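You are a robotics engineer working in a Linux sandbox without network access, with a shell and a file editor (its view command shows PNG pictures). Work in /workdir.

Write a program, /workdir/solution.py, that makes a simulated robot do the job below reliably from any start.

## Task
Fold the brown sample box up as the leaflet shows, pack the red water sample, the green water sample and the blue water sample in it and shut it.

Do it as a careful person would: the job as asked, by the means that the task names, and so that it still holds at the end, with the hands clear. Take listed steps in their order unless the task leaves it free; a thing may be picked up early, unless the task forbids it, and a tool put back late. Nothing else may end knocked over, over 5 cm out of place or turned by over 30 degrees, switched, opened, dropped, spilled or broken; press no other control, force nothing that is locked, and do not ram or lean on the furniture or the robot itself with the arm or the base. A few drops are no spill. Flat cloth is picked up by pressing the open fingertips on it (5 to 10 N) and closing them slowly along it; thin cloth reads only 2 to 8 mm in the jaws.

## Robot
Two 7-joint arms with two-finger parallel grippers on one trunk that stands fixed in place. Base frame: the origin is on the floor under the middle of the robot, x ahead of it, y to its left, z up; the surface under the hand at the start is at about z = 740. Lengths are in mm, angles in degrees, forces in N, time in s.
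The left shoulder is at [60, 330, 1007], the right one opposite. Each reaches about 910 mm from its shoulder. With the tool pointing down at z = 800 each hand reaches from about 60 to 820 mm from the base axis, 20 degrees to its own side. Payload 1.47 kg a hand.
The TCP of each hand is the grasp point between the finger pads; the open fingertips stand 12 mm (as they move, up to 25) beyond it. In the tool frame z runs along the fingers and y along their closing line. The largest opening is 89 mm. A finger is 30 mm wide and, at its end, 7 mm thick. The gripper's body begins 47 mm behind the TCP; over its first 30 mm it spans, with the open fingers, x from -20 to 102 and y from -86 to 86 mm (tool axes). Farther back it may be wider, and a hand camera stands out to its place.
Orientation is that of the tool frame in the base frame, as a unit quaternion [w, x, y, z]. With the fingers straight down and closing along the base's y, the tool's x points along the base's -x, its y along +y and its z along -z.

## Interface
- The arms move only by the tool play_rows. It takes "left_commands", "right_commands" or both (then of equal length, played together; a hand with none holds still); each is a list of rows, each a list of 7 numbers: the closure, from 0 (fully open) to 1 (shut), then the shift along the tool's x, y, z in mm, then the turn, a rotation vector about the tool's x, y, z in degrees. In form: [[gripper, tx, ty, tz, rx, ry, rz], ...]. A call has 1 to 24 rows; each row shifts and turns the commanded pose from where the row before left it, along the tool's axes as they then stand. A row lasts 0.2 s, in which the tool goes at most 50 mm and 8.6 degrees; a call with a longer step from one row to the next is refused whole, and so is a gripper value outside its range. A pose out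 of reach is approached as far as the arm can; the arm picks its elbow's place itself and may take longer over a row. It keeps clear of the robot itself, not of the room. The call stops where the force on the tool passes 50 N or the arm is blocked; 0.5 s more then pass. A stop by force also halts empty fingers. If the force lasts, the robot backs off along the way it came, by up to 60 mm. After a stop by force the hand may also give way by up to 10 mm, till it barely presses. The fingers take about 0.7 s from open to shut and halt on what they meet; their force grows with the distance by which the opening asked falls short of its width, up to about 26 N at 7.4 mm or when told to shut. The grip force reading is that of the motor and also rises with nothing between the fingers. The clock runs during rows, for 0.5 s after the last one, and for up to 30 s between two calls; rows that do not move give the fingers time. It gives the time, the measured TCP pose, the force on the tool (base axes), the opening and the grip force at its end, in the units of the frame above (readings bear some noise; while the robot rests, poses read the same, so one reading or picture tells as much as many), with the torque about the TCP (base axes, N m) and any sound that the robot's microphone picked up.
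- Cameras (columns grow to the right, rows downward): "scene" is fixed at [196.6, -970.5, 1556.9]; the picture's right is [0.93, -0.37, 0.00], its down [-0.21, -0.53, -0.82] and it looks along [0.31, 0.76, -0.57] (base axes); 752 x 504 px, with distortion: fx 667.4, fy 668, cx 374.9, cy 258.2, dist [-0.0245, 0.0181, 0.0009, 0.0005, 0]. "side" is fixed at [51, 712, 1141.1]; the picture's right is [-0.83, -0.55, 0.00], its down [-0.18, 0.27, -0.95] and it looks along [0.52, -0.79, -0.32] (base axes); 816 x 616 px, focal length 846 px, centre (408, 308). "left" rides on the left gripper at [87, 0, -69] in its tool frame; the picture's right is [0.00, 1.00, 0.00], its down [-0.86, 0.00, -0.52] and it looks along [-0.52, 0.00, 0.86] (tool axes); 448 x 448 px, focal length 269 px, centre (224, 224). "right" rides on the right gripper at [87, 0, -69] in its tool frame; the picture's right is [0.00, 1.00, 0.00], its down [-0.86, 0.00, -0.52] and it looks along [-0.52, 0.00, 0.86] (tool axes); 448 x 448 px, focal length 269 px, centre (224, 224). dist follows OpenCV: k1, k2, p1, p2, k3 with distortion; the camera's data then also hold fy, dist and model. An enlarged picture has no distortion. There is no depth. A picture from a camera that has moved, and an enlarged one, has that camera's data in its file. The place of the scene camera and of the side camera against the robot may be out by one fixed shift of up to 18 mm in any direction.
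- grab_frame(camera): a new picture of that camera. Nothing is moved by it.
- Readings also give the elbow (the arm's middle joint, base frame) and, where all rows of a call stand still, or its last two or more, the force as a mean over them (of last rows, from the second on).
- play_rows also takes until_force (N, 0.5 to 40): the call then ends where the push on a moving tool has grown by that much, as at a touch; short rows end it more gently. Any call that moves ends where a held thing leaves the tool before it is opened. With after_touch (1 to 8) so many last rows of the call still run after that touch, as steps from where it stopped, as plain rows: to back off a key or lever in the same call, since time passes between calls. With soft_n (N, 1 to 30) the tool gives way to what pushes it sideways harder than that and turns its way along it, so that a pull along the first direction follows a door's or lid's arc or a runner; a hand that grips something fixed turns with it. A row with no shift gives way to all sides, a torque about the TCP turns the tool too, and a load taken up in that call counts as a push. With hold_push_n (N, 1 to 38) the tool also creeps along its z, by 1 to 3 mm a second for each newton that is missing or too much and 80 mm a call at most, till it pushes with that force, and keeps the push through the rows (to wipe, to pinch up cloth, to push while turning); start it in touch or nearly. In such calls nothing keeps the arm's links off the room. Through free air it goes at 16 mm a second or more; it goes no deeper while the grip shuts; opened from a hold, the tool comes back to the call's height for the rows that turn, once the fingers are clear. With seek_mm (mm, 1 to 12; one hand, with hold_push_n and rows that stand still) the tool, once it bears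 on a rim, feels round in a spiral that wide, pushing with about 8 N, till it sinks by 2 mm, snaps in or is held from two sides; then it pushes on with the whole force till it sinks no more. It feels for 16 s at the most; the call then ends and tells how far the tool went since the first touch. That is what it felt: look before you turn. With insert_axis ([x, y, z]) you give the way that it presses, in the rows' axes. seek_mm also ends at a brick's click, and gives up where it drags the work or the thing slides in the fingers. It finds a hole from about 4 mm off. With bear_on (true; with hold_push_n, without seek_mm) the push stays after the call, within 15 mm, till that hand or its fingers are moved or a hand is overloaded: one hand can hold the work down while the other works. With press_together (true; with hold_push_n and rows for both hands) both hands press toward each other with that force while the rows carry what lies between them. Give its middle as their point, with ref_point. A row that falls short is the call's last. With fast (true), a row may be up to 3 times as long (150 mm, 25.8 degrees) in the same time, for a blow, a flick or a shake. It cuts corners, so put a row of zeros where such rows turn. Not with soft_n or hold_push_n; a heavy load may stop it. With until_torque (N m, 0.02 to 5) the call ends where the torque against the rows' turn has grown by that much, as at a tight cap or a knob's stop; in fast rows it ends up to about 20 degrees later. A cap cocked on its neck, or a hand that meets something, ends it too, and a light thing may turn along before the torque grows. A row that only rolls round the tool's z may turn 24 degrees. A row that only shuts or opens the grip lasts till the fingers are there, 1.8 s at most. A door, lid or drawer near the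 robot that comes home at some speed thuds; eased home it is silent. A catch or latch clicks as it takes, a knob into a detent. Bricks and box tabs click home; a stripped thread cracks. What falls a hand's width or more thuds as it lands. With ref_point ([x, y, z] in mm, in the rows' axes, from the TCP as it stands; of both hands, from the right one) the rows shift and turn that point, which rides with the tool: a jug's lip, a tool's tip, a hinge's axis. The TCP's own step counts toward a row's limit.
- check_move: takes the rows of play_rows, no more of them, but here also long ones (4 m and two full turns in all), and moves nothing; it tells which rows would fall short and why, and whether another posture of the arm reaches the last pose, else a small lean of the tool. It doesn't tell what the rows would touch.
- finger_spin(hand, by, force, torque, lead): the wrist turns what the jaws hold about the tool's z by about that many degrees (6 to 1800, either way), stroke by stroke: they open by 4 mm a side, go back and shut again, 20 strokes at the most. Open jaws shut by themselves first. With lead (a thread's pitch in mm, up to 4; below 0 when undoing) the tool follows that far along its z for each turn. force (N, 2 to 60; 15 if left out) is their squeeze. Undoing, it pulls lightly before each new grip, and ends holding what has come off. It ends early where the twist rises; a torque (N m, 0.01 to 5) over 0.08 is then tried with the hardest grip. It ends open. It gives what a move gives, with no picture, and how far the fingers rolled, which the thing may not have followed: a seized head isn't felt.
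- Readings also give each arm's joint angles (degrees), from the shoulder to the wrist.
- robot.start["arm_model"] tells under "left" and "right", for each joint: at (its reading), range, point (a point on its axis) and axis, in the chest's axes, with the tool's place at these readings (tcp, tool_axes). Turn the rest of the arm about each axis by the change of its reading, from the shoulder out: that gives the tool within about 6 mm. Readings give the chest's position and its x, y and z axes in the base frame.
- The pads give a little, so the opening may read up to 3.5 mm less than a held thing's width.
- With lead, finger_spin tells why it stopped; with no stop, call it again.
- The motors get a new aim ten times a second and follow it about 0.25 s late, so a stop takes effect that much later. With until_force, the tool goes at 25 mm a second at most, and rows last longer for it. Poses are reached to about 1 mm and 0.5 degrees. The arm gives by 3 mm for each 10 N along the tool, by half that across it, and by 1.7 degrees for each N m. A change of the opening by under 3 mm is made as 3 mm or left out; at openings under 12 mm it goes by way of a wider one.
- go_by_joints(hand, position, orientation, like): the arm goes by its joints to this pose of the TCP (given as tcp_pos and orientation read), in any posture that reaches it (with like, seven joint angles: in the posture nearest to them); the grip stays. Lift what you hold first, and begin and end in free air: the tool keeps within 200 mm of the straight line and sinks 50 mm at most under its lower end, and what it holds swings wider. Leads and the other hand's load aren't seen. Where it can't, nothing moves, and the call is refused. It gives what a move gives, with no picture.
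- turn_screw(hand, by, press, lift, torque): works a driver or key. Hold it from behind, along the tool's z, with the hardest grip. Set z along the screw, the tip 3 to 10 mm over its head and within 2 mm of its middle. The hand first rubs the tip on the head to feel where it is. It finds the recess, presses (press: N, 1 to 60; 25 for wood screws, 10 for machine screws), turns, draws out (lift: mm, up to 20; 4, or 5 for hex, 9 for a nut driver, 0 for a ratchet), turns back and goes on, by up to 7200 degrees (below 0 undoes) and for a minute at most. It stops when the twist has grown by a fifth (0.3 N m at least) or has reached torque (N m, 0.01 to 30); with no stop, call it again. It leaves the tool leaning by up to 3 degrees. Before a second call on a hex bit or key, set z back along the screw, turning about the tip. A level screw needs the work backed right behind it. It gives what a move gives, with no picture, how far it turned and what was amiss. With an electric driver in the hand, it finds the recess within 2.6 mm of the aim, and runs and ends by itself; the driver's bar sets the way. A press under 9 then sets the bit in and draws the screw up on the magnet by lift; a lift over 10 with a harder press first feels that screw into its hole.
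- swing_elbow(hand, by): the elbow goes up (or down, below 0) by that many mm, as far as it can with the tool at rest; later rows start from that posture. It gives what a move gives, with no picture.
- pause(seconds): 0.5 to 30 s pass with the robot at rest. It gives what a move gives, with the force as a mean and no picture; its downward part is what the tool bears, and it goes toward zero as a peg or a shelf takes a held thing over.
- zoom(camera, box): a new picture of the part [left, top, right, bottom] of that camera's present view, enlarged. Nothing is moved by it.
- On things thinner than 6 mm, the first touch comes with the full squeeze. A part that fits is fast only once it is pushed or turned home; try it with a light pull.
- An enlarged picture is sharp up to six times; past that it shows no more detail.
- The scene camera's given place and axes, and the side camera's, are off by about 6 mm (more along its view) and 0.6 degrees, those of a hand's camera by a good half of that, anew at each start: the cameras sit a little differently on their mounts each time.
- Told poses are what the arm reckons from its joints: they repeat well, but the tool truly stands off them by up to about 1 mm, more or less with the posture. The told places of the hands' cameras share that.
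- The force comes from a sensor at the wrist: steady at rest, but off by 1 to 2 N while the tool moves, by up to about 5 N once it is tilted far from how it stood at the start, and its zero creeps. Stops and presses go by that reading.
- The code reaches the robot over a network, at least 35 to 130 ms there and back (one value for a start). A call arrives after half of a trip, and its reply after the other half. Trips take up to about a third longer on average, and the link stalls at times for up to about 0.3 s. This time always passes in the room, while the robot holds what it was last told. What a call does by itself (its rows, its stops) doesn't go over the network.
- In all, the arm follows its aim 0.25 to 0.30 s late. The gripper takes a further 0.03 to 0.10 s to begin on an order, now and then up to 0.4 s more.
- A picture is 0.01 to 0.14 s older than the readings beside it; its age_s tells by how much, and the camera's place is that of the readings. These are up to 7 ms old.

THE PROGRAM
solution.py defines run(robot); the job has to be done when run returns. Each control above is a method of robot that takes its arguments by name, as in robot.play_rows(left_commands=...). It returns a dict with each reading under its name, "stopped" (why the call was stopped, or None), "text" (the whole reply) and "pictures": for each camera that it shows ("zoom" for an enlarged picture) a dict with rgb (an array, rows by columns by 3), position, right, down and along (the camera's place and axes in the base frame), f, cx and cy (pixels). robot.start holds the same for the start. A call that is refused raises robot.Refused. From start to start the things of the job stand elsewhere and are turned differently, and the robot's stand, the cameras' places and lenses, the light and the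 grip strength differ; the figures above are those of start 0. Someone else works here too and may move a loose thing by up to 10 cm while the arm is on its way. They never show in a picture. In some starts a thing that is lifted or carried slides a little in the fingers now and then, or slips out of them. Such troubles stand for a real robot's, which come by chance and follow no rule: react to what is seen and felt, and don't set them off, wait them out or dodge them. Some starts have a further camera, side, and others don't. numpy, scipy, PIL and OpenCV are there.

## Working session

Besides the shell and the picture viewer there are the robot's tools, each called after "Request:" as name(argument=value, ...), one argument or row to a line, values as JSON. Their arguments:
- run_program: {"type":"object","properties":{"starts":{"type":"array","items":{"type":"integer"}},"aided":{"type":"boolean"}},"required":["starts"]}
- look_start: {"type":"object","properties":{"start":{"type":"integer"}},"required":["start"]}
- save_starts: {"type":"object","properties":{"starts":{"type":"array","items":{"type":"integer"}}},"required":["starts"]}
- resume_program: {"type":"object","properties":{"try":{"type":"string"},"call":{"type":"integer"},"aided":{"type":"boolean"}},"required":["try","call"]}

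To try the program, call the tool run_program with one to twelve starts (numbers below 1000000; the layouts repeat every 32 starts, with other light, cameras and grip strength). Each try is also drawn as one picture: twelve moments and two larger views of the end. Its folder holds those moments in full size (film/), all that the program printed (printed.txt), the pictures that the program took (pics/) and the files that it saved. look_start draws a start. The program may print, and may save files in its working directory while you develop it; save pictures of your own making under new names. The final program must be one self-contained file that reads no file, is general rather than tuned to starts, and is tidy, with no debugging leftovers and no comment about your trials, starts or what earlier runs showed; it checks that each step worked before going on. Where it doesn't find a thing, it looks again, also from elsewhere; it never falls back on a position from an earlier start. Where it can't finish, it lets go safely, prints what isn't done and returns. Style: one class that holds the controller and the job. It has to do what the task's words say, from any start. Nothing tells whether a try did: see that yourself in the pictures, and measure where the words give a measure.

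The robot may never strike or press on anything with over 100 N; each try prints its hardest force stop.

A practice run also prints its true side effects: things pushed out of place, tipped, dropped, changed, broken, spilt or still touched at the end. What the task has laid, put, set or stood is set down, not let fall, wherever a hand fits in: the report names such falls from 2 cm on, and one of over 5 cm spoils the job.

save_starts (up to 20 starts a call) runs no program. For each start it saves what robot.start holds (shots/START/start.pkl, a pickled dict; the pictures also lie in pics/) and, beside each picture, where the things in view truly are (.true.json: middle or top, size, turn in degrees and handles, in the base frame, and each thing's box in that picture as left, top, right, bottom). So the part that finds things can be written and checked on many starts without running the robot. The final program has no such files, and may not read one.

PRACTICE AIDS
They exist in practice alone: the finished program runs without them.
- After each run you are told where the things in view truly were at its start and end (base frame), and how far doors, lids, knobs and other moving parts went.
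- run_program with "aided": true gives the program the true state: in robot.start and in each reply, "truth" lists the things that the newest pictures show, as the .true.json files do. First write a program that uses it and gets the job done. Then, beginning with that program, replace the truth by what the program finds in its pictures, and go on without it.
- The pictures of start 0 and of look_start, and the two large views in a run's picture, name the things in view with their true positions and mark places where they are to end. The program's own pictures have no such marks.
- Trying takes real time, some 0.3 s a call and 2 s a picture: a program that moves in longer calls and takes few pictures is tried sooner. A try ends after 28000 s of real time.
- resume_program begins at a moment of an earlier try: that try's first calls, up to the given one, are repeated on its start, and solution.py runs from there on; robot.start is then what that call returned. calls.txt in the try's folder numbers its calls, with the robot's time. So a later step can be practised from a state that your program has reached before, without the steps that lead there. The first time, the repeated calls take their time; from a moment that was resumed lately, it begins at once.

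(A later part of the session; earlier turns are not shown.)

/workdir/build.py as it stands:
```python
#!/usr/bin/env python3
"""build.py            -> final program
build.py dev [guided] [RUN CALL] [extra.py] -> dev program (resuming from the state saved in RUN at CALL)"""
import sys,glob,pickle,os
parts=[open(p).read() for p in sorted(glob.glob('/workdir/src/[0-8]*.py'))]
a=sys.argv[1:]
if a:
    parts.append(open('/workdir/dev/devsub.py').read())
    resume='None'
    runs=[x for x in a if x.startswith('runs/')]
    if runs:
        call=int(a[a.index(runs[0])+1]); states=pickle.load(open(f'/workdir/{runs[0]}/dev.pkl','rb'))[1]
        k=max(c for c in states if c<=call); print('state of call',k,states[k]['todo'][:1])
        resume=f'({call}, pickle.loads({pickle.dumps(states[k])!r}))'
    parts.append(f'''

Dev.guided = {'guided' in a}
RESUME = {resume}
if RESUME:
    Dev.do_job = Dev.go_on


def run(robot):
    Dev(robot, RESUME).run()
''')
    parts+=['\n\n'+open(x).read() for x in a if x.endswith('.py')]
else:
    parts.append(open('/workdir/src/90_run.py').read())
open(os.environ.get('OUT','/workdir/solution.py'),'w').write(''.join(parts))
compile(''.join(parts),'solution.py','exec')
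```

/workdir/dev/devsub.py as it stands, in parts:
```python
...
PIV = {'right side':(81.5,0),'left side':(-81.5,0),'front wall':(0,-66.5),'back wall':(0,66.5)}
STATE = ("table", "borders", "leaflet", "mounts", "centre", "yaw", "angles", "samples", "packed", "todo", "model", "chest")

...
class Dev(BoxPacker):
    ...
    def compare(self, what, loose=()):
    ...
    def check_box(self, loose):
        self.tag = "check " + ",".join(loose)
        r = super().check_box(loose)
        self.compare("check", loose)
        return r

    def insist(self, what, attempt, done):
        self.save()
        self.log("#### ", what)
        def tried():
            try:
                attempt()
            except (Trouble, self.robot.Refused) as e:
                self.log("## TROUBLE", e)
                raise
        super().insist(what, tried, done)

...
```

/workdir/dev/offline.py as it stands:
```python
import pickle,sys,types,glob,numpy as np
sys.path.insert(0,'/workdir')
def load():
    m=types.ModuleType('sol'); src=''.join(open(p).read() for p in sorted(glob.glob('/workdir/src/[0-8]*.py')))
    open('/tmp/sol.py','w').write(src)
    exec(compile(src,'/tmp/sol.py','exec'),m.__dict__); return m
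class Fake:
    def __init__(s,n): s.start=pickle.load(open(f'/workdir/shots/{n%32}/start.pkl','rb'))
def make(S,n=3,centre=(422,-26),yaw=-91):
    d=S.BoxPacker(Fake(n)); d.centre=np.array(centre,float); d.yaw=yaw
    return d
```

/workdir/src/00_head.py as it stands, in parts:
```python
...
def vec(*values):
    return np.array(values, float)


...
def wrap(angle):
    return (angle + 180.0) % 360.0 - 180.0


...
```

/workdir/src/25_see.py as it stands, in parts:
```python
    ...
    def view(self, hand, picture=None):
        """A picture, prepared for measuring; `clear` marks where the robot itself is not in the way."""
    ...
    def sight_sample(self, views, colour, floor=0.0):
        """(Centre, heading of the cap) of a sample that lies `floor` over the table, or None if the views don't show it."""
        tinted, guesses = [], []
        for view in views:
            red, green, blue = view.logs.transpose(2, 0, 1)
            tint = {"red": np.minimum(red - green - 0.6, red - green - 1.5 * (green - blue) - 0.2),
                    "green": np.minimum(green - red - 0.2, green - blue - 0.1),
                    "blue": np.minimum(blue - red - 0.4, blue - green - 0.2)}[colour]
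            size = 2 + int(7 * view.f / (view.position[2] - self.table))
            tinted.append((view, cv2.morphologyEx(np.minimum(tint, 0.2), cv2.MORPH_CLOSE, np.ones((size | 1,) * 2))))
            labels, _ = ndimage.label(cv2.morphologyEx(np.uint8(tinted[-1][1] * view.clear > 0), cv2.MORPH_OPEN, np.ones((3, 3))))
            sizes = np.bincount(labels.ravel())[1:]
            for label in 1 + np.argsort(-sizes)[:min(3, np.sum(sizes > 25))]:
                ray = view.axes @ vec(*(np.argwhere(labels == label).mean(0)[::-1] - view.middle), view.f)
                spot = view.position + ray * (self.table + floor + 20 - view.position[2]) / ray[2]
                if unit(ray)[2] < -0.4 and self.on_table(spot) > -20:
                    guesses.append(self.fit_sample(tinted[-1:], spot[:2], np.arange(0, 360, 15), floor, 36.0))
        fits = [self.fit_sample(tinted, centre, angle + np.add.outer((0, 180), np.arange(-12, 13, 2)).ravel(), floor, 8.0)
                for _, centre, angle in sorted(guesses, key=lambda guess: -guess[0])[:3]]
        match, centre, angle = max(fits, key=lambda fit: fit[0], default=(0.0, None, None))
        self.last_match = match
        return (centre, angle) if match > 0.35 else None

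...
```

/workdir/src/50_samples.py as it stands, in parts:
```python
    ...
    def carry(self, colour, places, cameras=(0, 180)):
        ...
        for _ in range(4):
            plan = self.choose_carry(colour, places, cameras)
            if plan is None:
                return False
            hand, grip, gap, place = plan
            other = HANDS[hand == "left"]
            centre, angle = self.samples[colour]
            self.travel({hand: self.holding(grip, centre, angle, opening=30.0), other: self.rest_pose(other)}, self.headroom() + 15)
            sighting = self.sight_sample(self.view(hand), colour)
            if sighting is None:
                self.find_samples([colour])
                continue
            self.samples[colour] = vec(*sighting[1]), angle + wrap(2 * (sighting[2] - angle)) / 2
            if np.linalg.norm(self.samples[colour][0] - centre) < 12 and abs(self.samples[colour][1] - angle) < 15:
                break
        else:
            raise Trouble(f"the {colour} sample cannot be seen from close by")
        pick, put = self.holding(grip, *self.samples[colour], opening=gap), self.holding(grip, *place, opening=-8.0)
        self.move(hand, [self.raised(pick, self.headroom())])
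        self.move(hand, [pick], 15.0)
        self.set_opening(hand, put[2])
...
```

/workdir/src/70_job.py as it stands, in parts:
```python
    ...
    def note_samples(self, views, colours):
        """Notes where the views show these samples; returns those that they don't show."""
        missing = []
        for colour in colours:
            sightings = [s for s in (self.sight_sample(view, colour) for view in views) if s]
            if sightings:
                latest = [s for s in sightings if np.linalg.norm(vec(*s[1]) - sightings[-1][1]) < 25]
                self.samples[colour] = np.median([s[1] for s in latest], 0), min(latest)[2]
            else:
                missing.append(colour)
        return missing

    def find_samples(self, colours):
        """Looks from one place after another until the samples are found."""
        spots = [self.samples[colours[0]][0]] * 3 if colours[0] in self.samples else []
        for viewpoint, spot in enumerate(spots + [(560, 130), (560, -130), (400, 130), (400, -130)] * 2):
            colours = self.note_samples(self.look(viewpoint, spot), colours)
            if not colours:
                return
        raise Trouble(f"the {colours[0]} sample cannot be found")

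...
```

View /tmp/m.png

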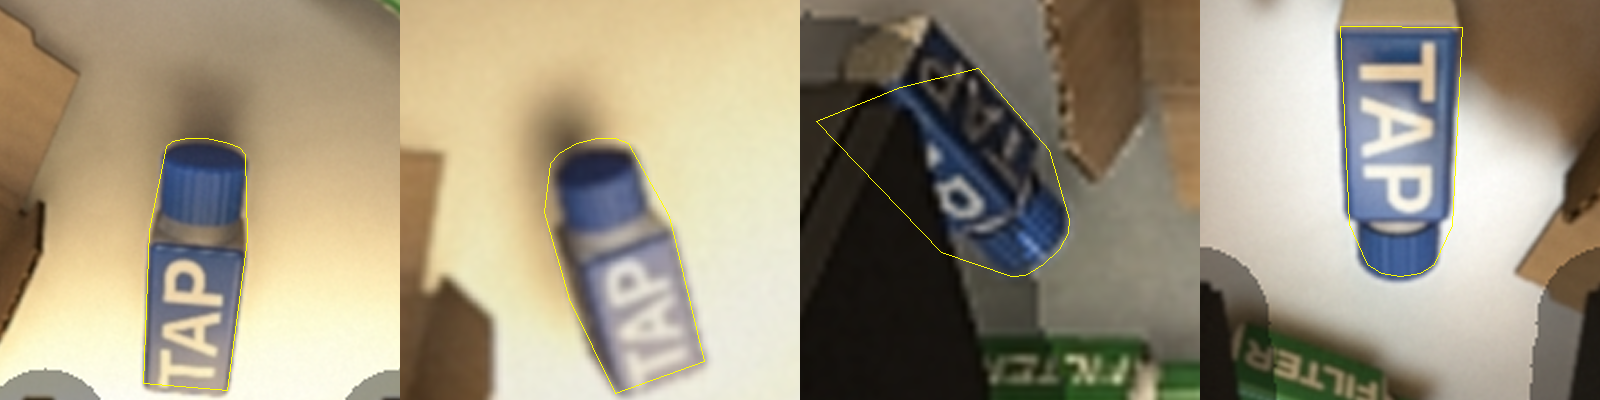

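```bash
cd /workdir && python3 - <<'EOF'
p='/workdir/src/25_see.py'; s=open(p).read()
s=s.replace("        self.last_match = match\n        return (centre, angle) if match > 0.35 else None","        return (centre, angle) if match > 0.3 else None")
open(p,'w').write(s)
p='/workdir/src/50_samples.py'; s=open(p).read()
s=s.replace("self.sight_sample(self.view(hand), colour)","self.sight_sample([self.view(hand)], colour)")
s=s.replace("vec(*sighting[1]), angle + wrap(2 * (sighting[2] - angle)) / 2","sighting[0], angle + wrap(2 * (sighting[1] - angle)) / 2")
open(p,'w').write(s)
p='/workdir/src/70_job.py'; s=open(p).read()
a=s.index("        missing = []\n"); b=s.index("    def find_samples(")
s=s[:a]+'''        sightings = {colour: self.sight_sample(views, colour) for colour in colours}
        self.samples.update({colour: sighting for colour, sighting in sightings.items() if sighting})
        return [colour for colour in colours if not sightings[colour]]

'''+s[b:]
open(p,'w').write(s)
p='/workdir/dev/devsub.py'; s=open(p).read()
s=s.replace('"model", "chest")','"model", "chest", "girth")')
s=s.replace('''        r = super().check_box(loose)
        self.compare("check", loose)''','''        r = super().check_box(loose)
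        self.extra_views()
        self.compare("check", loose)''')
s=s.replace('''    def insist(self, what''','''    def extra_views(self):
        pass

    def insist(self, what''')
open(p,'w').write(s)
EOF
python3 build.py dev guided && OMP_NUM_THREADS=1 timeout 500 python3 dev/dry.py 7 | tail -5
```

```text
start 7
  drag [470. -60. -60.]
  carry red (('left', (0, 0), 24.0), array([664., 232.]))
Traceback (most recent call last):
  File "/workdir/dev/dry.py", line 41, in <module>
    r=Robot(n); d=Dry(r); r.init(d); d.__dict__.update(SC[n]); t=time.time(); print('start',n); d.run(); print('  sim',round(r.t),'calls',r.n,'cpu',round(time.time()-t),'worst',round(r.worst))
                                                                                                ~~~~~^^
  File "/tmp/sol.py", line 1530, in run
    self.do_job()
    ~~~~~~~~~~~^^
  File "/tmp/sol.py", line 1511, in do_job
    self.go_on()
    ~~~~~~~~~~^^
  File "/tmp/sol.py", line 1517, in go_on
    self.insist("slide the box", self.make_way, lambda: True)
    ~~~~~~~~~~~^^^^^^^^^^^^^^^^^^^^^^^^^^^^^^^^^^^^^^^^^^^^^^
  File "/tmp/sol.py", line 1499, in insist
    attempt()
    ~~~~~~~^^
  File "/tmp/sol.py", line 1452, in make_way
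    self.drag(path)
    ~~~~~~~~~^^^^^^
  File "/workdir/dev/dry.py", line 39, in drag
    def drag(s,p): print('  drag',p[-1].round()); super().drag(p)
                                                  ~~~~~~~~~~~~^^^
  File "/tmp/sol.py", line 1373, in drag
    self.park(colour, path)
    ~~~~~~~~~^^^^^^^^^^^^^^
  File "/tmp/sol.py", line 1270, in park
    if places and self.carry(colour, places, (0, 90, 180, 270)):
                  ~~~~~~~~~~^^^^^^^^^^^^^^^^^^^^^^^^^^^^^^^^^^^
  File "/tmp/sol.py", line 1221, in carry
    plan = self.choose_carry(colour, places, cameras)
  File "/workdir/dev/dry.py", line 38, in choose_carry
    r=super().choose_carry(c,*a); print('  carry',c,r and (r[:3],r[3][0].round())); return r
  File "/tmp/sol.py", line 1209, in choose_carry
    options = [[self.holding(grip, *self.samples[colour], opening=gap), self.holding(grip, *places[k])]
                ~~~~~~~~~~~~^^^^^^^^^^^^^^^^^^^^^^^^^^^^^^^^^^^^^^^^^^
  File "/tmp/sol.py", line 1199, in holding
    axes = tool_axes(angle + camera, -lean * level(angle + camera))
                                             ~~~~~^^^^^^^^^^^^^^^^
  File "/tmp/sol.py", line 133, in level
    return vec(cos(angle), sin(angle), 0.0)
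  File "/tmp/sol.py", line 109, in vec
    return np.array(values, float)
           ~~~~~~~~^^^^^^^^^^^^^^^
ValueError: setting an array element with a sequence. The requested array has an inhomogeneous shape after 1 dimensions. The detected shape was (3,) + inhomogeneous part.
```

```bash
cd /workdir && cat dev/dry.py
```

```text
"""runs the job against a kinematic fake, to catch plain errors"""
import sys,time,pickle; sys.path.insert(0,'/workdir/dev')
import offline, numpy as np
from scipy.spatial.transform import Rotation as R
S=offline.load(); SC=pickle.load(open('/workdir/dev/scenes.pkl','rb'))
class Robot(offline.Fake):
    class Refused(Exception): pass
    def init(s,d): s.d=d; s.p={h:list(d.pose(h)) for h in S.HANDS}; s.t=0; s.f={h:0 for h in S.HANDS}; s.n=0; s.worst=99
    def reply(s,stop=None):
        r={'stopped':stop,'text':'heard: click','time_s':s.t}; s.n+=1
        for h,(p,a,w) in s.p.items():
            j,pp,m=s.d.inverse(h,[(p,a,w)]); s.worst=min(s.worst,m[0])
            if m[0]<0: print('   out of reach',h,p.round(),m.round(),s.d.todo[:1])
            r.update({h+'_tcp_pos':p,h+'_orientation':np.roll(R.from_matrix(a).as_quat(),1),h+'_grip_width':w+5*(15<w<22 or 66<w<68),h+'_ft_force':[0,0,s.f[h]],h+'_joint angles':j[0],h+'_gripper_force':0,h+'_elbow':pp[0,3]})
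        return r
    def swing_elbow(s,**k): return s.reply()
    def pause(s,seconds): s.t+=seconds; return s.reply()
    def play_rows(s,fast=False,until_force=None,hold_push_n=0,**k):
        for h in S.HANDS:
            rows=k.get(h+'_commands')
            if rows:
                assert len(rows)<=24; s.f[h]=hold_push_n; n=len(rows)
                for g,*r in rows:
                    assert np.linalg.norm(r[:3])<=50*(1+2*fast) and np.linalg.norm(r[3:])<=8.6*(1+2*fast),r
                    p,a,_=s.p[h]; s.p[h]=[p+a@r[:3],a@S.turn(r[3:]),(1-g)*S.FULL_OPEN]
        s.t+=0.5+0.2*n
        return s.reply('stopped in row 1' if until_force and n<7 else None)
class Dry(S.BoxPacker):
    def survey(s): s.look(1,(500,-30))
    def view(s,h): return None
    def fit_box(s,*a,**k): return 1
    def note_samples(s,*a): return []
    def check_box(s,loose): s.look(0)
    def is_folded(s,n): s.check_box(()); return True
    def sight_sample(s,v,c): return 0,*s.samples[c]
    def catch_edge(s,h,lane,*a,**k): return lane
    def choose_carry(s,c,*a):
        r=super().choose_carry(c,*a); print('  carry',c,r and (r[:3],r[3][0].round())); return r
    def drag(s,p): print('  drag',p[-1].round()); super().drag(p)
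for n in map(int,sys.argv[1:]):
    r=Robot(n); d=Dry(r); r.init(d); d.__dict__.update(SC[n]); t=time.time(); print('start',n); d.run(); print('  sim',round(r.t),'calls',r.n,'cpu',round(time.time()-t),'worst',round(r.worst))
```

```bash
cd /workdir && sed -i 's/def sight_sample(s,v,c): return 0,\*s.samples\[c\]/def sight_sample(s,v,c,*a): return s.samples[c]/' dev/dry.py && OMP_NUM_THREADS=1 timeout 500 python3 dev/dry.py 7 | tail -5
```

```text
  carry red (('left', (0, 0), 24.0), array([433., -34.]))
  carry green (('right', (0, 0), 24.0), array([472., -57.]))
  carry blue (('left', (0, 20), 24.0), array([511., -79.]))
The box is folded, packed and shut.
  sim 419 calls 222 cpu 53 worst 22
```

Request:
run_program(
  starts=[1,2,3,5,6,8],
  aided=true,
)

```text
start 1: the program ran to its end; ended at 522 s after 313 calls; force stops 3, the hardest at 58 N; side effects: none; picture: runs/052_start1/film.png
truly, at the start (base frame, mm): brown sample box middle [582.0, -13.0, 741.0], turned -136.0 degrees; red water sample middle [575.0, -259.0, 754.0], turned 62.0 degrees; brown sample box inside top [583.0, -15.0, 743.0], turned -136.0 degrees; green water sample middle [386.0, -76.0, 754.0], turned -108.0 degrees; blue water sample middle [616.0, 219.0, 754.0], turned 132.0 degrees; brown sample box right lid wing middle [635.0, -203.0, 741.0], turned to 0.0 degrees (shut 90.0, open 0.0); brown sample box right back ear middle [568.0, -148.0, 741.0], turned to 0.0 degrees (shut 90.0, open 0.0); brown sample box left front ear middle [594.0, 123.0, 741.0], turned to -0.0 degrees (shut 90.0, open 0.0); brown sample box inner wall middle [487.0, 86.0, 741.0], turned to 0.0 degrees (shut 90.0, open 0.0); brown sample box wall top middle [503.0, 68.0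, 741.0], turned to -0.0 degrees (shut 90.0, open 0.0); brown sample box lid middle [701.0, -137.0, 741.0], turned to -0.0 degrees (shut 90.0, open 0.0); brown sample box front wall middle [521.0, 50.0, 741.0], turned to -0.0 degrees (shut 90.0, open 0.0); brown sample box lid flap middle [755.0, -193.0, 741.0], turned to 0.0 degrees (shut 90.0, open 0.0); brown sample box right side middle [508.0, -85.0, 741.0], turned to 0.0 degrees (shut 90.0, open 0.0); brown sample box back wall middle [643.0, -77.0, 741.0], turned to -0.0 degrees (shut 90.0, open 0.0); brown sample box left side middle [656.0, 58.0, 741.0], turned to 0.0 degrees (shut 90.0, open 0.0)
truly, at the end (base frame, mm): brown sample box middle [555.0, 66.0, 742.0], turned 150.0 degrees; red water sample middle [575.0, -259.0, 754.0], turned 62.0 degrees; brown sample box inside top [554.0, 65.0, 743.0], turned 150.0 degrees; green water sample middle [692.0, 297.0, 754.0], turned 180.0 degrees; blue water sample middle [632.0, -345.0, 754.0], turned -1.0 degrees; brown sample box lid flap middle [429.0, -149.0, 742.0], turned to 0.1 degrees (shut 90.0, open 0.0); brown sample box right front ear middle [538.0, 151.0, 767.0], turned to 87.6 degrees (shut 90.0, open 0.0); brown sample box right side middle [482.0, 109.0, 763.0], turned to 81.5 degrees (shut 90.0, open 0.0)
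truly, parts that move: brown sample box right lid wing turns from 90 (shut) to 0 (open) degrees: 0 at the start, 0 to 0.1 on the way, 0.1 at the end; brown sample box right back ear turns from 90 (shut) to 0 (open) degrees: 0 at the start, -4 to 166.4 on the way, 84.9 at the end; brown sample box left front ear turns from 90 (shut) to 0 (open) degrees: -0 at the start, -3.3 to 165.6 on the way, 85.1 at the end; brown sample box inner wall turns from 90 (shut) to 0 (open) degrees: 0 at the start, 0 to 123.8 on the way, 70.3 at the end; brown sample box wall top turns from 90 (shut) to 0 (open) degrees: -0 at the start, -0 to 71 on the way, 37.2 at the end; brown sample box lid turns from 90 (shut) to 0 (open) degrees: -0 at the start, -0.4 to 0.4 on the way, 0.4 at the end; brown sample box front wall turns from 90 (shut) to 0 (open) degrees: -0 at the start, -0.1 to 93.8 on the way, 54.3 at the end; brown sample box lid flap turns from 90 (shut) to 0 (open) degrees: 0 at the start, 0 to 0.1 on the way, 0.1 at the end
While trying to fold the wall top: the left hand is blocked.
While trying to fold the wall top: the left hand is blocked.
While trying to fold the wall top: the left hand is blocked.
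Not done: could not fold the wall top.

start 2: the program ran to its end; ended at 693 s after 426 calls; force stops 3, the hardest at 58 N; side effects: none; picture: runs/052_start2/film.png
truly, at the start (base frame, mm): brown sample box middle [376.0, -26.0, 741.0], turned -86.0 degrees; red water sample middle [433.0, -239.0, 754.0], turned 103.0 degrees; brown sample box inside top [378.0, -25.0, 743.0], turned -86.0 degrees; green water sample middle [569.0, -223.0, 754.0], turned -174.0 degrees; blue water sample middle [534.0, 206.0, 754.0], turned -143.0 degrees; brown sample box left back ear middle [456.0, 84.0, 741.0], turned to 0.0 degrees (shut 90.0, open 0.0); brown sample box left side middle [368.0, 77.0, 741.0], turned to 0.0 degrees (shut 90.0, open 0.0); brown sample box left lid wing middle [542.0, 80.0, 741.0], turned to 0.0 degrees (shut 90.0, open 0.0); brown sample box back wall middle [464.0, -19.0, 741.0], turned to -0.0 degrees (shut 90.0, open 0.0); brown sample box lid middle [547.0, -13.0, 741.0], turned to -0.0 degrees (shut 90.0, open 0.0); brown sample box left front ear middle [278.0, 70.0, 741.0], turned to -0.0 degrees (shut 90.0, open 0.0); brown sample box lid flap middle [625.0, -7.0, 741.0], turned to 0.0 degrees (shut 90.0, open 0.0); brown sample box front wall middle [288.0, -32.0, 741.0], turned to -0.0 degrees (shut 90.0, open 0.0); brown sample box right back ear middle [471.0, -122.0, 741.0], turned to 0.0 degrees (shut 90.0, open 0.0); brown sample box wall top middle [263.0, -34.0, 741.0], turned to -0.0 degrees (shut 90.0, open 0.0); brown sample box right lid wing middle [557.0, -105.0, 741.0], turned to 0.0 degrees (shut 90.0, open 0.0)
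truly, at the end (base frame, mm): brown sample box middle [415.0, -18.0, 741.0], turned 8.0 degrees; red water sample middle [368.0, -17.0, 757.0], turned 98.0 degrees; brown sample box inside top [415.0, -17.0, 743.0], turned 8.0 degrees; green water sample middle [414.0, -12.0, 757.0], turned 98.0 degrees; blue water sample middle [458.0, -9.0, 757.0], turned 99.0 degrees; brown sample box left front ear middle [369.0, -88.0, 763.0], turned to 89.5 degrees (shut 90.0, open 0.0); brown sample box wall top middle [423.0, -81.0, 785.0], turned to 84.9 degrees (shut 90.0, open 0.0); brown sample box front wall middle [424.0, -85.0, 763.0], turned to 89.3 degrees (shut 90.0, open 0.0); brown sample box inner wall middle [423.0, -77.0, 764.0], turned to 94.2 degrees (shut 90.0, open 0.0); brown sample box lid flap middle [422.0, -73.0, 763.0], turned to 84.9 degrees (shut 90.0, open 0.0); brown sample box left back ear middle [350.0, 37.0, 763.0], turned to 89.6 degrees (shut 90.0, open 0.0); brown sample box back wall middle [406.0, 49.0, 763.0], turned to 87.2 degrees (shut 90.0, open 0.0)
truly, parts that move: brown sample box left back ear turns from 90 (shut) to 0 (open) degrees: 0 at the start, -7.1 to 172 on the way, 89.6 at the end; brown sample box left side turns from 90 (shut) to 0 (open) degrees: 0 at the start, 0 to 137.8 on the way, 89.4 at the end; brown sample box left lid wing turns from 90 (shut) to 0 (open) degrees: 0 at the start, 0 to 159.8 on the way, 94.2 at the end; brown sample box back wall turns from 90 (shut) to 0 (open) degrees: -0 at the start, -1.5 to 90.6 on the way, 87.2 at the end; brown sample box lid turns from 90 (shut) to 0 (open) degrees: -0 at the start, -0.4 to 94.7 on the way, 94.7 at the end; brown sample box left front ear turns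 from 90 (shut) to 0 (open) degrees: -0 at the start, -7.2 to 172 on the way, 89.5 at the end; brown sample box lid flap turns from 90 (shut) to 0 (open) degrees: 0 at the start, 0 to 106.8 on the way, 84.9 at the end; brown sample box front wall turns from 90 (shut) to 0 (open) degrees: -0 at the start, -0.1 to 94.3 on the way, 89.3 at the end
While trying to fold the wall top: the right hand is blocked.
While trying to fold the wall top: the right hand is blocked.
While trying to fold the wall top: the right hand is blocked.
The box is folded, packed and shut.

start 3: the program ran to its end; ended at 695 s after 431 calls; force stops 0; side effects: none; picture: runs/052_start3/film.png
truly, at the start (base frame, mm): brown sample box middle [411.0, -29.0, 741.0], turned -90.0 degrees; red water sample middle [525.0, -215.0, 754.0], turned 37.0 degrees; brown sample box inside top [412.0, -29.0, 743.0], turned -90.0 degrees; green water sample middle [722.0, -172.0, 754.0], turned 161.0 degrees; blue water sample middle [650.0, 210.0, 754.0], turned 4.0 degrees; brown sample box right side middle [411.0, -132.0, 741.0], turned to 0.0 degrees (shut 90.0, open 0.0); brown sample box right back ear middle [498.0, -132.0, 741.0], turned to 0.0 degrees (shut 90.0, open 0.0); brown sample box right front ear middle [320.0, -132.0, 741.0], turned to -0.0 degrees (shut 90.0, open 0.0); brown sample box left side middle [411.0, 74.0, 741.0], turned to 0.0 degrees (shut 90.0, open 0.0); brown sample box left front ear middle [320.0, 74.0, 741.0], turned to -0.0 degrees (shut 90.0, open 0.0); brown sample box right lid wing middle [585.0, -122.0, 741.0], turned to 0.0 degrees (shut 90.0, open 0.0); brown sample box left back ear middle [498.0, 74.0, 741.0], turned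 to 0.0 degrees (shut 90.0, open 0.0); brown sample box front wall middle [322.0, -29.0, 741.0], turned to -0.0 degrees (shut 90.0, open 0.0); brown sample box back wall middle [499.0, -29.0, 741.0], turned to -0.0 degrees (shut 90.0, open 0.0); brown sample box wall top middle [298.0, -29.0, 741.0], turned to -0.0 degrees (shut 90.0, open 0.0); brown sample box inner wall middle [273.0, -29.0, 741.0], turned to -0.0 degrees (shut 90.0, open 0.0)
truly, at the end (base frame, mm): brown sample box middle [442.0, -58.0, 741.0], turned -30.0 degrees; red water sample middle [404.0, -30.0, 757.0], turned 60.0 degrees; brown sample box inside top [443.0, -57.0, 743.0], turned -30.0 degrees; green water sample middle [447.0, -51.0, 757.0], turned -121.0 degrees; blue water sample middle [483.0, -79.0, 757.0], turned 60.0 degrees; brown sample box wall top middle [410.0, -113.0, 785.0], turned to 85.8 degrees (shut 90.0, open 0.0); brown sample box right front ear middle [458.0, -140.0, 763.0], turned to 89.5 degrees (shut 90.0, open 0.0); brown sample box front wall middle [409.0, -116.0, 763.0], turned to 89.3 degrees (shut 90.0, open 0.0); brown sample box inner wall middle [412.0, -110.0, 764.0], turned to 93.2 degrees (shut 90.0, open 0.0); brown sample box lid flap middle [415.0, -106.0, 764.0], turned to 85.2 degrees (shut 90.0, open 0.0); brown sample box left front ear middle [363.0, -86.0, 763.0], turned to 89.5 degrees (shut 90.0, open 0.0); brown sample box lid middle [446.0, -52.0, 783.0], turned to 94.3 degrees (shut 90.0, open 0.0); brown sample box right side middle [513.0, -99.0, 763.0], turned to 89.4 degrees (shut 90.0, open 0.0)
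truly, parts that move: brown sample box right side turns from 90 (shut) to 0 (open) degrees: 0 at the start, 0 to 138.3 on the way, 89.4 at the end; brown sample box right back ear turns from 90 (shut) to 0 (open) degrees: 0 at the start, -8.2 to 169.3 on the way, 89.5 at the end; brown sample box right front ear turns from 90 (shut) to 0 (open) degrees: -0 at the start, -8.3 to 170.4 on the way, 89.5 at the end; brown sample box left side turns from 90 (shut) to 0 (open) degrees: 0 at the start, 0 to 137.4 on the way, 89.4 at the end; brown sample box left front ear turns from 90 (shut) to 0 (open) degrees: -0 at the start, -6.3 to 170.5 on the way, 89.5 at the end; brown sample box right lid wing turns from 90 (shut) to 0 (open) degrees: 0 at the start, 0 to 159.3 on the way, 90.8 at the end; brown sample box left back ear turns from 90 (shut) to 0 (open) degrees: 0 at the start, -6.3 to 170.7 on the way, 89.3 at the end; brown sample box front wall turns from 90 (shut) to 0 (open) degrees: -0 at the start, -0.1 to 92.3 on the way, 89.3 at the end
The box is folded, packed and shut.

start 5: the program ran to its end; ended at 767 s after 449 calls; force stops 2, the hardest at 60 N; side effects: none; picture: runs/052_start5/film.png
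truly, at the start (base frame, mm): brown sample box middle [520.0, -6.0, 741.0], turned -124.0 degrees; red water sample middle [384.0, -164.0, 754.0], turned 150.0 degrees; brown sample box inside top [521.0, -6.0, 743.0], turned -124.0 degrees; green water sample middle [504.0, -283.0, 754.0], turned -84.0 degrees; blue water sample middle [752.0, 51.0, 754.0], turned 26.0 degrees; brown sample box wall top middle [426.0, 58.0, 741.0], turned to -0.0 degrees (shut 90.0, open 0.0); brown sample box front wall middle [447.0, 44.0, 741.0], turned to -0.0 degrees (shut 90.0, open 0.0); brown sample box inner wall middle [406.0, 71.0, 741.0], turned to 0.0 degrees (shut 90.0, open 0.0); brown sample box left front ear middle [502.0, 130.0, 741.0], turned to -0.0 degrees (shut 90.0, open 0.0); brown sample box right lid wing middle [612.0, -180.0, 741.0], turned to 0.0 degrees (shut 90.0, open 0.0); brown sample box right back ear middle [535.0, -140.0, 741.0], turned to 0.0 degrees (shut 90.0, open 0.0); brown sample box left side middle [577.0, 80.0, 741.0], turned to 0.0 degrees (shut 90.0, open 0.0); brown sample box right front ear middle [387.0, -41.0, 741.0], turned to -0.0 degrees (shut 90.0, open 0.0); brown sample box right side middle [462.0, -91.0, 741.0], turned to 0.0 degrees (shut 90.0, open 0.0); brown sample box lid middle [662.0, -101.0, 741.0], turned to -0.0 degrees (shut 90.0, open 0.0); brown sample box back wall middle [593.0, -55.0, 741.0], turned to -0.0 degrees (shut 90.0, open 0.0)
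truly, at the end (base frame, mm): brown sample box middle [567.0, 32.0, 741.0], turned 151.0 degrees; red water sample middle [605.0, 6.0, 757.0], turned -118.0 degrees; brown sample box inside top [567.0, 30.0, 743.0], turned 151.0 degrees; green water sample middle [565.0, 26.0, 757.0], turned -119.0 degrees; blue water sample middle [525.0, 48.0, 757.0], turned -118.0 degrees
truly, parts that move: brown sample box wall top turns from 90 (shut) to 0 (open) degrees: -0 at the start, -0 to 86.2 on the way, 83.9 at the end; brown sample box front wall turns from 90 (shut) to 0 (open) degrees: -0 at the start, -0.1 to 92.5 on the way, 89.3 at the end; brown sample box inner wall turns from 90 (shut) to 0 (open) degrees: 0 at the start, 0 to 121 on the way, 95.1 at the end; brown sample box left front ear turns from 90 (shut) to 0 (open) degrees: -0 at the start, -5.1 to 168.2 on the way, 89.5 at the end; brown sample box right lid wing turns from 90 (shut) to 0 (open) degrees: 0 at the start, 0 to 156.4 on the way, 89.6 at the end; brown sample box right back ear turns from 90 (shut) to 0 (open) degrees: 0 at the start, -5.8 to 170.5 on the way, 89.6 at the end; brown sample box left side turns from 90 (shut) to 0 (open) degrees: 0 at the start, 0 to 136.8 on the way, 89.6 at the end; brown sample box right front ear turns from 90 (shut) to 0 (open) degrees: -0 at the start, -5.9 to 172 on the way, 89.5 at the end
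While trying to fold the wall top: the left hand is blocked.
While trying to fold the wall top: the left hand is blocked.
The box is folded, packed and shut.

start 6: the program ran to its end; ended at 522 s after 307 calls; force stops 4, the hardest at 60 N; side effects: none; picture: runs/052_start6/film.png
truly, at the start (base frame, mm): brown sample box middle [490.0, -6.0, 741.0], turned -122.0 degrees; red water sample middle [330.0, -158.0, 754.0], turned 178.0 degrees; brown sample box inside top [491.0, -7.0, 743.0], turned -122.0 degrees; green water sample middle [420.0, -204.0, 754.0], turned -119.0 degrees; blue water sample middle [568.0, 173.0, 754.0], turned 49.0 degrees; brown sample box left front ear middle [469.0, 129.0, 741.0], turned to -0.0 degrees (shut 90.0, open 0.0); brown sample box front wall middle [415.0, 41.0, 741.0], turned to -0.0 degrees (shut 90.0, open 0.0); brown sample box wall top middle [394.0, 55.0, 741.0], turned to -0.0 degrees (shut 90.0, open 0.0); brown sample box inner wall middle [373.0, 68.0, 741.0], turned to -0.0 degrees (shut 90.0, open 0.0); brown sample box left side middle [545.0, 81.0, 741.0], turned to 0.0 degrees (shut 90.0, open 0.0); brown sample box right side middle [434.0, -93.0, 741.0], turned to 0.0 degrees (shut 90.0, open 0.0); brown sample box right back ear middle [508.0, -140.0, 741.0], turned to 0.0 degrees (shut 90.0, open 0.0); brown sample box right front ear middle [358.0, -44.0, 741.0], turned to -0.0 degrees (shut 90.0, open 0.0); brown sample box left back ear middle [619.0, 34.0, 741.0], turned to 0.0 degrees (shut 90.0, open 0.0); brown sample box right lid wing middle [586.0, -178.0, 741.0], turned to 0.0 degrees (shut 90.0, open 0.0); brown sample box back wall middle [564.0,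 -53.0, 741.0], turned to -0.0 degrees (shut 90.0, open 0.0)
truly, at the end (base frame, mm): brown sample box middle [503.0, 20.0, 741.0], turned 151.0 degrees; red water sample middle [536.0, -376.0, 754.0], turned 90.0 degrees; brown sample box inside top [502.0, 19.0, 743.0], turned 151.0 degrees; green water sample middle [664.0, 234.0, 754.0], turned 90.0 degrees; blue water sample middle [473.0, -312.0, 754.0], turned 0.0 degrees; brown sample box lid flap middle [381.0, -198.0, 742.0], turned to 0.4 degrees (shut 90.0, open 0.0); brown sample box lid middle [420.0, -129.0, 742.0], turned to 0.0 degrees (shut 90.0, open 0.0); brown sample box left lid wing middle [500.0, -177.0, 742.0], turned to 1.0 degrees (shut 90.0, open 0.0); brown sample box right lid wing middle [337.0, -86.0, 742.0], turned to 0.8 degrees (shut 90.0, open 0.0); brown sample box right front ear middle [483.0, 104.0, 768.0], turned to 90.4 degrees (shut 90.0, open 0.0); brown sample box right side middle [429.0, 62.0, 763.0], turned to 79.1 degrees (shut 90.0, open 0.0)
truly, parts that move: brown sample box left front ear turns from 90 (shut) to 0 (open) degrees: -0 at the start, -4.1 to 172 on the way, 89.5 at the end; brown sample box front wall turns from 90 (shut) to 0 (open) degrees: -0 at the start, -0.1 to 94.2 on the way, 54.2 at the end; brown sample box wall top turns from 90 (shut) to 0 (open) degrees: -0 at the start, -0 to 28.7 on the way, 11.2 at the end; brown sample box inner wall turns from 90 (shut) to 0 (open) degrees: -0 at the start, -0 to 112 on the way, 63.2 at the end; brown sample box left side turns from 90 (shut) to 0 (open) degrees: 0 at the start, 0 to 136.4 on the way, 79 at the end; brown sample box right side turns from 90 (shut) to 0 (open) degrees: 0 at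 the start, 0 to 137.4 on the way, 79.1 at the end; brown sample box right back ear turns from 90 (shut) to 0 (open) degrees: 0 at the start, -6.2 to 166.7 on the way, 85.2 at the end; brown sample box right front ear turns from 90 (shut) to 0 (open) degrees: -0 at the start, -6.2 to 172 on the way, 90.4 at the end
While trying to fold the wall top: the left hand is blocked.
While trying to fold the wall top: the left hand is blocked.
While trying to fold the wall top: the left hand is blocked.
While trying to fold the wall top: the left hand is blocked.
Not done: could not fold the wall top.

start 8: the program ran to its end; ended at 793 s after 463 calls; force stops 0; side effects: none; picture: runs/052_start8/film.png
truly, at the start (base frame, mm): brown sample box middle [524.0, -64.0, 741.0], turned -135.0 degrees; red water sample middle [438.0, -218.0, 754.0], turned 114.0 degrees; brown sample box inside top [525.0, -65.0, 743.0], turned -135.0 degrees; green water sample middle [517.0, -292.0, 754.0], turned 85.0 degrees; blue water sample middle [737.0, 124.0, 754.0], turned -70.0 degrees; brown sample box left front ear middle [532.0, 73.0, 741.0], turned to -0.0 degrees (shut 90.0, open 0.0); brown sample box inner wall middle [426.0, 33.0, 741.0], turned to 0.0 degrees (shut 90.0, open 0.0); brown sample box wall top middle [444.0, 16.0, 741.0], turned to -0.0 degrees (shut 90.0, open 0.0); brown sample box front wall middle [461.0, -2.0, 741.0], turned to -0.0 degrees (shut 90.0, open 0.0); brown sample box left side middle [597.0, 9.0, 741.0], turned to 0.0 degrees (shut 90.0, open 0.0); brown sample box right front ear middle [387.0, -74.0, 741.0], turned to -0.0 degrees (shut 90.0, open 0.0); brown sample box left back ear middle [659.0, -52.0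, 741.0], turned to 0.0 degrees (shut 90.0, open 0.0); brown sample box right side middle [452.0, -137.0, 741.0], turned to 0.0 degrees (shut 90.0, open 0.0); brown sample box back wall middle [587.0, -126.0, 741.0], turned to -0.0 degrees (shut 90.0, open 0.0); brown sample box right back ear middle [514.0, -199.0, 741.0], turned to 0.0 degrees (shut 90.0, open 0.0); brown sample box right lid wing middle [582.0, -252.0, 741.0], turned to 0.0 degrees (shut 90.0, open 0.0)
truly, at the end (base frame, mm): brown sample box middle [502.0, -62.0, 741.0], turned -31.0 degrees; red water sample middle [464.0, -34.0, 757.0], turned 59.0 degrees; brown sample box inside top [502.0, -61.0, 743.0], turned -31.0 degrees; green water sample middle [502.0, -58.0, 757.0], turned 60.0 degrees; blue water sample middle [544.0, -81.0, 757.0], turned 59.0 degrees; brown sample box wall top middle [469.0, -117.0, 785.0], turned to 86.6 degrees (shut 90.0, open 0.0); brown sample box front wall middle [468.0, -120.0, 763.0], turned to 89.3 degrees (shut 90.0, open 0.0); brown sample box inner wall middle [471.0, -113.0, 764.0], turned to 92.4 degrees (shut 90.0, open 0.0); brown sample box left front ear middle [422.0, -89.0, 763.0], turned to 89.5 degrees (shut 90.0, open 0.0); brown sample box right front ear middle [516.0, -144.0, 763.0], turned to 89.5 degrees (shut 90.0, open 0.0); brown sample box lid flap middle [474.0, -110.0, 762.0], turned to 84.1 degrees (shut 90.0, open 0.0)
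truly, parts that move: brown sample box left front ear turns from 90 (shut) to 0 (open) degrees: -0 at the start, -4.8 to 170.8 on the way, 89.5 at the end; brown sample box inner wall turns from 90 (shut) to 0 (open) degrees: 0 at the start, 0 to 137.1 on the way, 92.4 at the end; brown sample box wall top turns from 90 (shut) to 0 (open) degrees: -0 at the start, -0 to 88.4 on the way, 86.6 at the end; brown sample box front wall turns from 90 (shut) to 0 (open) degrees: -0 at the start, -0.2 to 93 on the way, 89.3 at the end; brown sample box left side turns from 90 (shut) to 0 (open) degrees: 0 at the start, 0 to 136.7 on the way, 89.6 at the end; brown sample box right front ear turns from 90 (shut) to 0 (open) degrees: -0 at the start, -6 to 171.7 on the way, 89.5 at the end; brown sample box left back ear turns from 90 (shut) to 0 (open) degrees: 0 at the start, -4.8 to 167.1 on the way, 89.5 at the end; brown sample box right side turns from 90 (shut) to 0 (open) degrees: 0 at the start, 0 to 137.3 on the way, 89.8 at the end
The box is folded, packed and shut.
```

```bash
cd /workdir; cp -r src /workdir/old/src_v2; for s in 6; do echo == $s; sed -n '/####  fold the wall top/,$p' runs/052_start$s/log.txt | cut -c1-200 | head -32; done; for s in 1 2 5 6 3 8; do echo == $s;  sed -n '/####  fold the inner wall/,/####  fold the left wing/p' runs/052_start$s/log.txt | grep -E "## (check|STOP|pair|SOUND|drag)" | sed -E 's/Ls=.*(A=)/\1/; s/at \[[^]]*\]//; s/err.*true//' | cut -c1-150; done
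```

```text
== 6
[245 429s] ####  fold the wall top
[246 433s]  9 l tip [ 44.6 -81.2 120.4] e [-0.4 -0.1 -1. ] F [ 0.3 -0.7 -0.5] w 88.7 88.9 g 0.0
[246 433s]  5 r tip [ -0.1  36.7 104.7] e [-0.1  0.6 -0. ] F [ 0.3  0.3 -0.2] w 0.0 0.0 g 22.8
[248 433s] agreement 0.76
[248 433s] ## hover at [497.6  35.3] -209.5  err [-1.  -1.1] 0.5  true Ls=69 Rs=82 Lf=90 Rf=90 Lb=89 Rb=86 A=51 B=11 C=59
[249 434s]  4 r tip [-0.5 35.9 11.5] e [-0.4 -0.1 -0.2] F [ 0.3 -0.3 -0.1] w 0.0 0.0 g 22.4
[249 434s] ## pair 25 left 3 right 16
[250 436s]  5 r tip [-1.6 34.2  7.1] e [-1.4 -1.8 -4.6] F [ 3.9  9.9 29.3] w 0.0 0.0 g 21.8
[251 437s]  1 l tip [ 45.1 -80.7 106.6] e [0.1 0.4 0.6] F [ 0.2 -0.6 -0.4] w 88.7 88.9 g 0.0
[252 438s]  4 l tip [ 44.4 -65.   40.8] e [-0.6  1.1 -0.2] F [ 0.3 -0.1 -0.1] w 88.7 88.9 g 0.1
[253 443s] 27 l tip [ 40.1 -50.4  51.8] e [0. 0. 0.] F [ 1.4 -2.4  6.8] w 33.6 23.5 g 5.0
[253 443s] ## STOP stopped in row 22 (left hand): the force on the tool passed its limit at 60 N (the readings are from after the stop); th
[253 443s] ## TROUBLE the left hand is blocked
[254 444s]  2 l tip [ 40.5 -48.9 106.6] e [0. 0. 0.] F [ 0.2 -0.4 -0.3] w 22.0 23.5 g 0.0
[254 444s] ## STOP stopped in row 2 (left hand): the held thing left the tool; the commanded pose is now the measured one
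[255 446s]  3 r tip [ -2.6  33.4 104.4] e [ 0.4 -0.6 -0.5] F [-0.1  0.2  0.3] w 0.0 0.0 g 22.2
[256 446s]  1 l tip [ 40.8 -48.6 110.9] e [ 0.2  0.2 -0.1] F [ 0.2 -0.6 -0.7] w 22.0 23.5 g 0.1
[257 449s]  9 l tip [122.6 -54.9 303.2] e [ 0.5 -0.2  0.3] F [0.2 0.  0.2] w 88.7 88.9 g 0.1
[257 449s]  6 r tip [-64.3 275.  302.6] e [ 0.7 -1.  -0.3] F [0.2 0.1 0. ] w 88.7 88.9 g 0.0
[257 449s] elbows (array([  20.,  293., 1300.]), array([0., 0., 0.]), 52) (array([  -2., -307., 1297.]), array([0., 0., 0.]), 38)
[259 449s] agreement 0.92
[259 449s] ## check at [499.4  32.6] -208.4 A=51 B=20 C=59 Ls=78 Rs=81 Lb=94 Rb=86 Lf=90 Rf=91 err [-0.2 -0.4] -0.4  true Ls=76 Rs=79 Lf=90 Rf=90 Lb=89 Rb=85 A=54 B=10 C=63
[260 454s]  9 l tip [-43.5 -80.9 119.8] e [ 1.5  0.2 -0.4] F [0.2 0.  0.1] w 88.7 88.9 g 0.1
[260 454s]  6 r tip [  1.2  35.5 103.3] e [ 1.1 -0.6 -0.2] F [0.2 0.1 0. ] w 0.0 0.0 g 19.3
[260 454s] elbows (array([ 322.,  310., 1147.]), array([0., 0., 0.]), 68) (array([ 159., -296., 1286.]), array([0., 0., 0.]), 32)
[261 454s]  1 l tip [-44.8 -80.6 120.4] e [0.2 0.5 0.2] F [0.3 0.1 0.1] w 88.7 88.9 g 0.1
[261 454s]  1 r tip [  1.2  35.5 103.3] e [ 1.1 -0.6 -0.2] F [0.3 0.1 0.1] w 0.0 0.0 g 19.2
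[263 454s] agreement 0.71
[263 454s] ## hover at [499.6  31.1] -208.6  err [ 0.2 -1.7] -0.1  true Ls=76 Rs=79 Lf=90 Rf=90 Lb=89 Rb=85 A=54 B=10 C=63
[264 456s]  4 r tip [ 0.6 34.4 11.5] e [ 0.5 -1.5 -0.2] F [ 0.3 -0.1  0. ] w 0.0 0.0 g 19.1
[264 456s] ## pair 25 left 2 right 16
[265 458s]  5 r tip [-0.2 33.5  7.3] e [-0.1 -2.5 -4.4] F [ 5.   9.2 27.8] w 0.0 0.0 g 22.4
== 1
[183 326s] ## check  -210.0   Ls=76 Rs=73 Lf=85 Rf=89 Lb=86 Rb=86
[184 330s] ## pair 30 left 1 right 8
[200 361s] ## check  -209.9 C=70 B=8  Ls=76 Rs=73 Lf=85 Rf=89 Lb=85 Rb=86 B=15 C=62
[207 368s] ## check  -210.0   Ls=76 Rs=73 Lf=85 Rf=89 Lb=85 Rb=86 B=15 C=62
[208 371s] ## pair 30 left 1 right 20
[228 405s] ## check  -210.1 A=51  A=52 B=13 C=59
[234 412s] ## pair 12 left 1 right 13
[238 421s] ## STOP stopped in row 23 (left hand): the force on the tool passed its limit at 58 N (the readings are from after the stop); th
[246 429s] ## check  -209.1 A=52 B=26 C=55 A=54 B=15 C=62
[250 434s] ## pair 8 left 1 right 16
[254 443s] ## STOP stopped in row 23 (left hand): the force on the tool passed its limit at 55 N (the readings are from after the stop); th
[261 450s] ## check  -208.5 A=53 B=19 C=62 A=54 B=15 C=62
[265 456s] ## pair 5 left 1 right 16
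[269 465s] ## STOP stopped in row 24 (left hand): the force on the tool passed its limit at 54 N (the readings are from after the stop); th
[270 466s] ## STOP stopped in row 2 (left hand): the held thing left the tool; the commanded pose is now the measured one
[275 470s] ## check  -206.6 A=49 B=29 C=53 A=52 B=15 C=62
[275 470s] ## drag [ 580.2   49.2 -206.6] -> [ 560.   60. -210.] []
[285 483s] ## check  -210.1   A=52 B=15 C=62
[289 488s] ## pair 23 left 1 right 16
[312 519s] ## check  -210.0 A=90 B=90 C=90 A=54 B=37 C=70
== 2
[144 246s] ## pair 30 right 0 left 8
[158 271s] ## check  1.6 C=86 B=-9  Ls=67 Rs=76 Lf=90 Rf=88 Lb=88 Rb=86 B=9 C=68
[163 277s] ## pair 30 right 0 left 20
[182 308s] ## check  1.4 A=33  A=52 B=8 C=64
[186 313s] ## pair 25 right 1 left 16
[190 322s] ## STOP stopped in row 21 (right hand): the force on the tool passed its limit at 58 N (the readings are from after the stop); t
[197 330s] ## check  3.0 A=52 B=15 C=69 A=54 B=8 C=68
[202 336s] ## pair 25 right 1 left 16
[206 344s] ## STOP stopped in row 22 (right hand): the force on the tool passed its limit at 57 N (the readings are from after the stop); t
[213 352s] ## check  5.1 A=51 B=16 C=68 A=54 B=9 C=68
[217 357s] ## pair 25 right 1 left 16
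[221 366s] ## STOP stopped in row 22 (right hand): the force on the tool passed its limit at 56 N (the readings are from after the stop); t
[228 374s] ## check  7.1 A=51 B=18 C=67 A=54 B=9 C=68
[232 379s] ## pair 25 right 1 left 16
[249 407s] ## SOUND heard: click, click
[255 413s] ## check  7.2 A=89 B=90 C=90 A=89 B=85 C=94
== 5
[157 281s] ## pair 30 left 1 right 8
[172 308s] ## check  -209.4 C=71 B=8  Ls=76 Rs=74 Lf=86 Rf=89 Lb=85 Rb=88 B=12 C=66
[176 313s] ## pair 30 left 1 right 20
[195 344s] ## check  -209.4 A=51  A=51 B=12 C=64
[199 350s] ## pair 25 left 3 right 16
[203 361s] ## STOP stopped in row 23 (left hand): the force on the tool passed its limit at 56 N (the readings are from after the stop); th
[210 368s] ## check  -207.7 A=49 B=31 C=50 A=52 B=10 C=66
[214 374s] ## pair 25 left 3 right 16
[218 383s] ## STOP stopped in row 24 (left hand): the force on the tool passed its limit at 60 N (the readings are from after the stop); th
[225 392s] ## check  -207.3 A=50 B=29 C=55 A=53 B=12 C=66
[229 397s] ## pair 25 left 3 right 16
[251 431s] ## check  -208.9 A=97 B=90 C=90 A=54 B=44 C=70
[255 436s] ## pair 25 left 3 right 16
[272 463s] ## SOUND heard: click, click
[277 467s] ## check  -208.3 A=95 B=90 C=90 A=89 B=84 C=95
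== 6
[176 313s] ## drag [ 505.8   -6.1 -120.1] -> [ 500.   30. -210.] ['blue']
[202 360s] ## check  -209.6   Ls=67 Rs=82 Lf=89 Rf=90 Lb=89 Rb=86
[207 366s] ## pair 30 left 1 right 8
[222 393s] ## check  -209.7 C=73 B=3  Ls=67 Rs=82 Lf=89 Rf=90 Lb=89 Rb=86 B=12 C=63
[226 398s] ## pair 30 left 1 right 20
[245 429s] ## check  -209.7 A=50  A=51 B=11 C=59
[249 434s] ## pair 25 left 3 right 16
[253 443s] ## STOP stopped in row 22 (left hand): the force on the tool passed its limit at 60 N (the readings are from after the stop); th
[254 444s] ## STOP stopped in row 2 (left hand): the held thing left the tool; the commanded pose is now the measured one
[259 449s] ## check  -208.4 A=51 B=20 C=59 A=54 B=10 C=63
[264 456s] ## pair 25 left 2 right 16
[268 466s] ## STOP stopped in row 23 (left hand): the force on the tool passed its limit at 54 N (the readings are from after the stop); th
[276 474s] ## check  -211.7 A=51 B=24 C=58 A=54 B=12 C=63
[280 480s] ## pair 25 left 3 right 16
[284 489s] ## STOP stopped in row 23 (left hand): the force on the tool passed its limit at 59 N (the readings are from after the stop); th
[292 499s] ## check  -210.6 A=51 B=27 C=56 A=54 B=12 C=63
[296 504s] ## pair 25 left 3 right 16
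[300 513s] ## STOP stopped in row 23 (left hand): the force on the tool passed its limit at 57 N (the readings are from after the stop); th
[301 515s] ## STOP stopped in row 2 (left hand): the held thing left the tool; the commanded pose is now the measured one
[306 519s] ## check  -209.2 A=51 B=29 C=52 A=54 B=11 C=63
== 3
[130 224s] ## drag [415.4 -27.1 -89. ] -> [440. -60. -30.] []
[144 248s] ## check  -30.0   Ls=81 Rs=78 Lf=88 Rf=87 Lb=88 Rb=87
[148 253s] ## pair 23 right 0 left 21
[163 280s] ## check  -30.7 C=88 B=-20  Ls=80 Rs=78 Lf=88 Rf=87 Lb=88 Rb=87 B=6 C=66
[167 284s] ## pair 27 right 0 left 21
[186 316s] ## check  -31.0 A=50  A=51 B=6 C=66
[191 321s] ## pair 25 right 1 left 21
[195 331s] ## STOP stopped in row 24 (right hand): the held thing left the tool; the commanded pose is now the measured one
[214 353s] ## check  -34.6 A=93 B=90 C=90 A=52 B=36 C=72
[219 358s] ## pair 25 right 1 left 21
[236 383s] ## SOUND heard: click, click
[242 388s] ## check  -34.9 A=100 B=90 C=90 A=89 B=86 C=93
== 8
[150 288s] ## pair 25 right 0 left 21
[166 315s] ## check  -60.5 C=61 B=5  Ls=76 Rs=76 Lf=88 Rf=89 Lb=86 Rb=90 B=6 C=61
[171 322s] ## pair 28 right 0 left 20
[191 356s] ## check  -60.7 A=51  A=52 B=6 C=61
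[196 363s] ## pair 25 left 0 right 19
[219 395s] ## check  -72.1 A=88 B=90 C=90 A=52 B=6 C=70 D=2 Rw=4
[226 403s] ## pair 25 right 1 left 17
[250 439s] ## check  -72.3 A=105 B=90 C=90 A=52 B=35 C=79 Rw=4
[254 444s] ## pair 25 right 1 left 17
[258 455s] ## STOP stopped in row 24 (right hand): the held thing left the tool; the commanded pose is now the measured one
[271 471s] ## SOUND heard: click, click
[277 477s] ## check  -71.7 A=90 B=29 C=90 A=89 B=87 C=92
```

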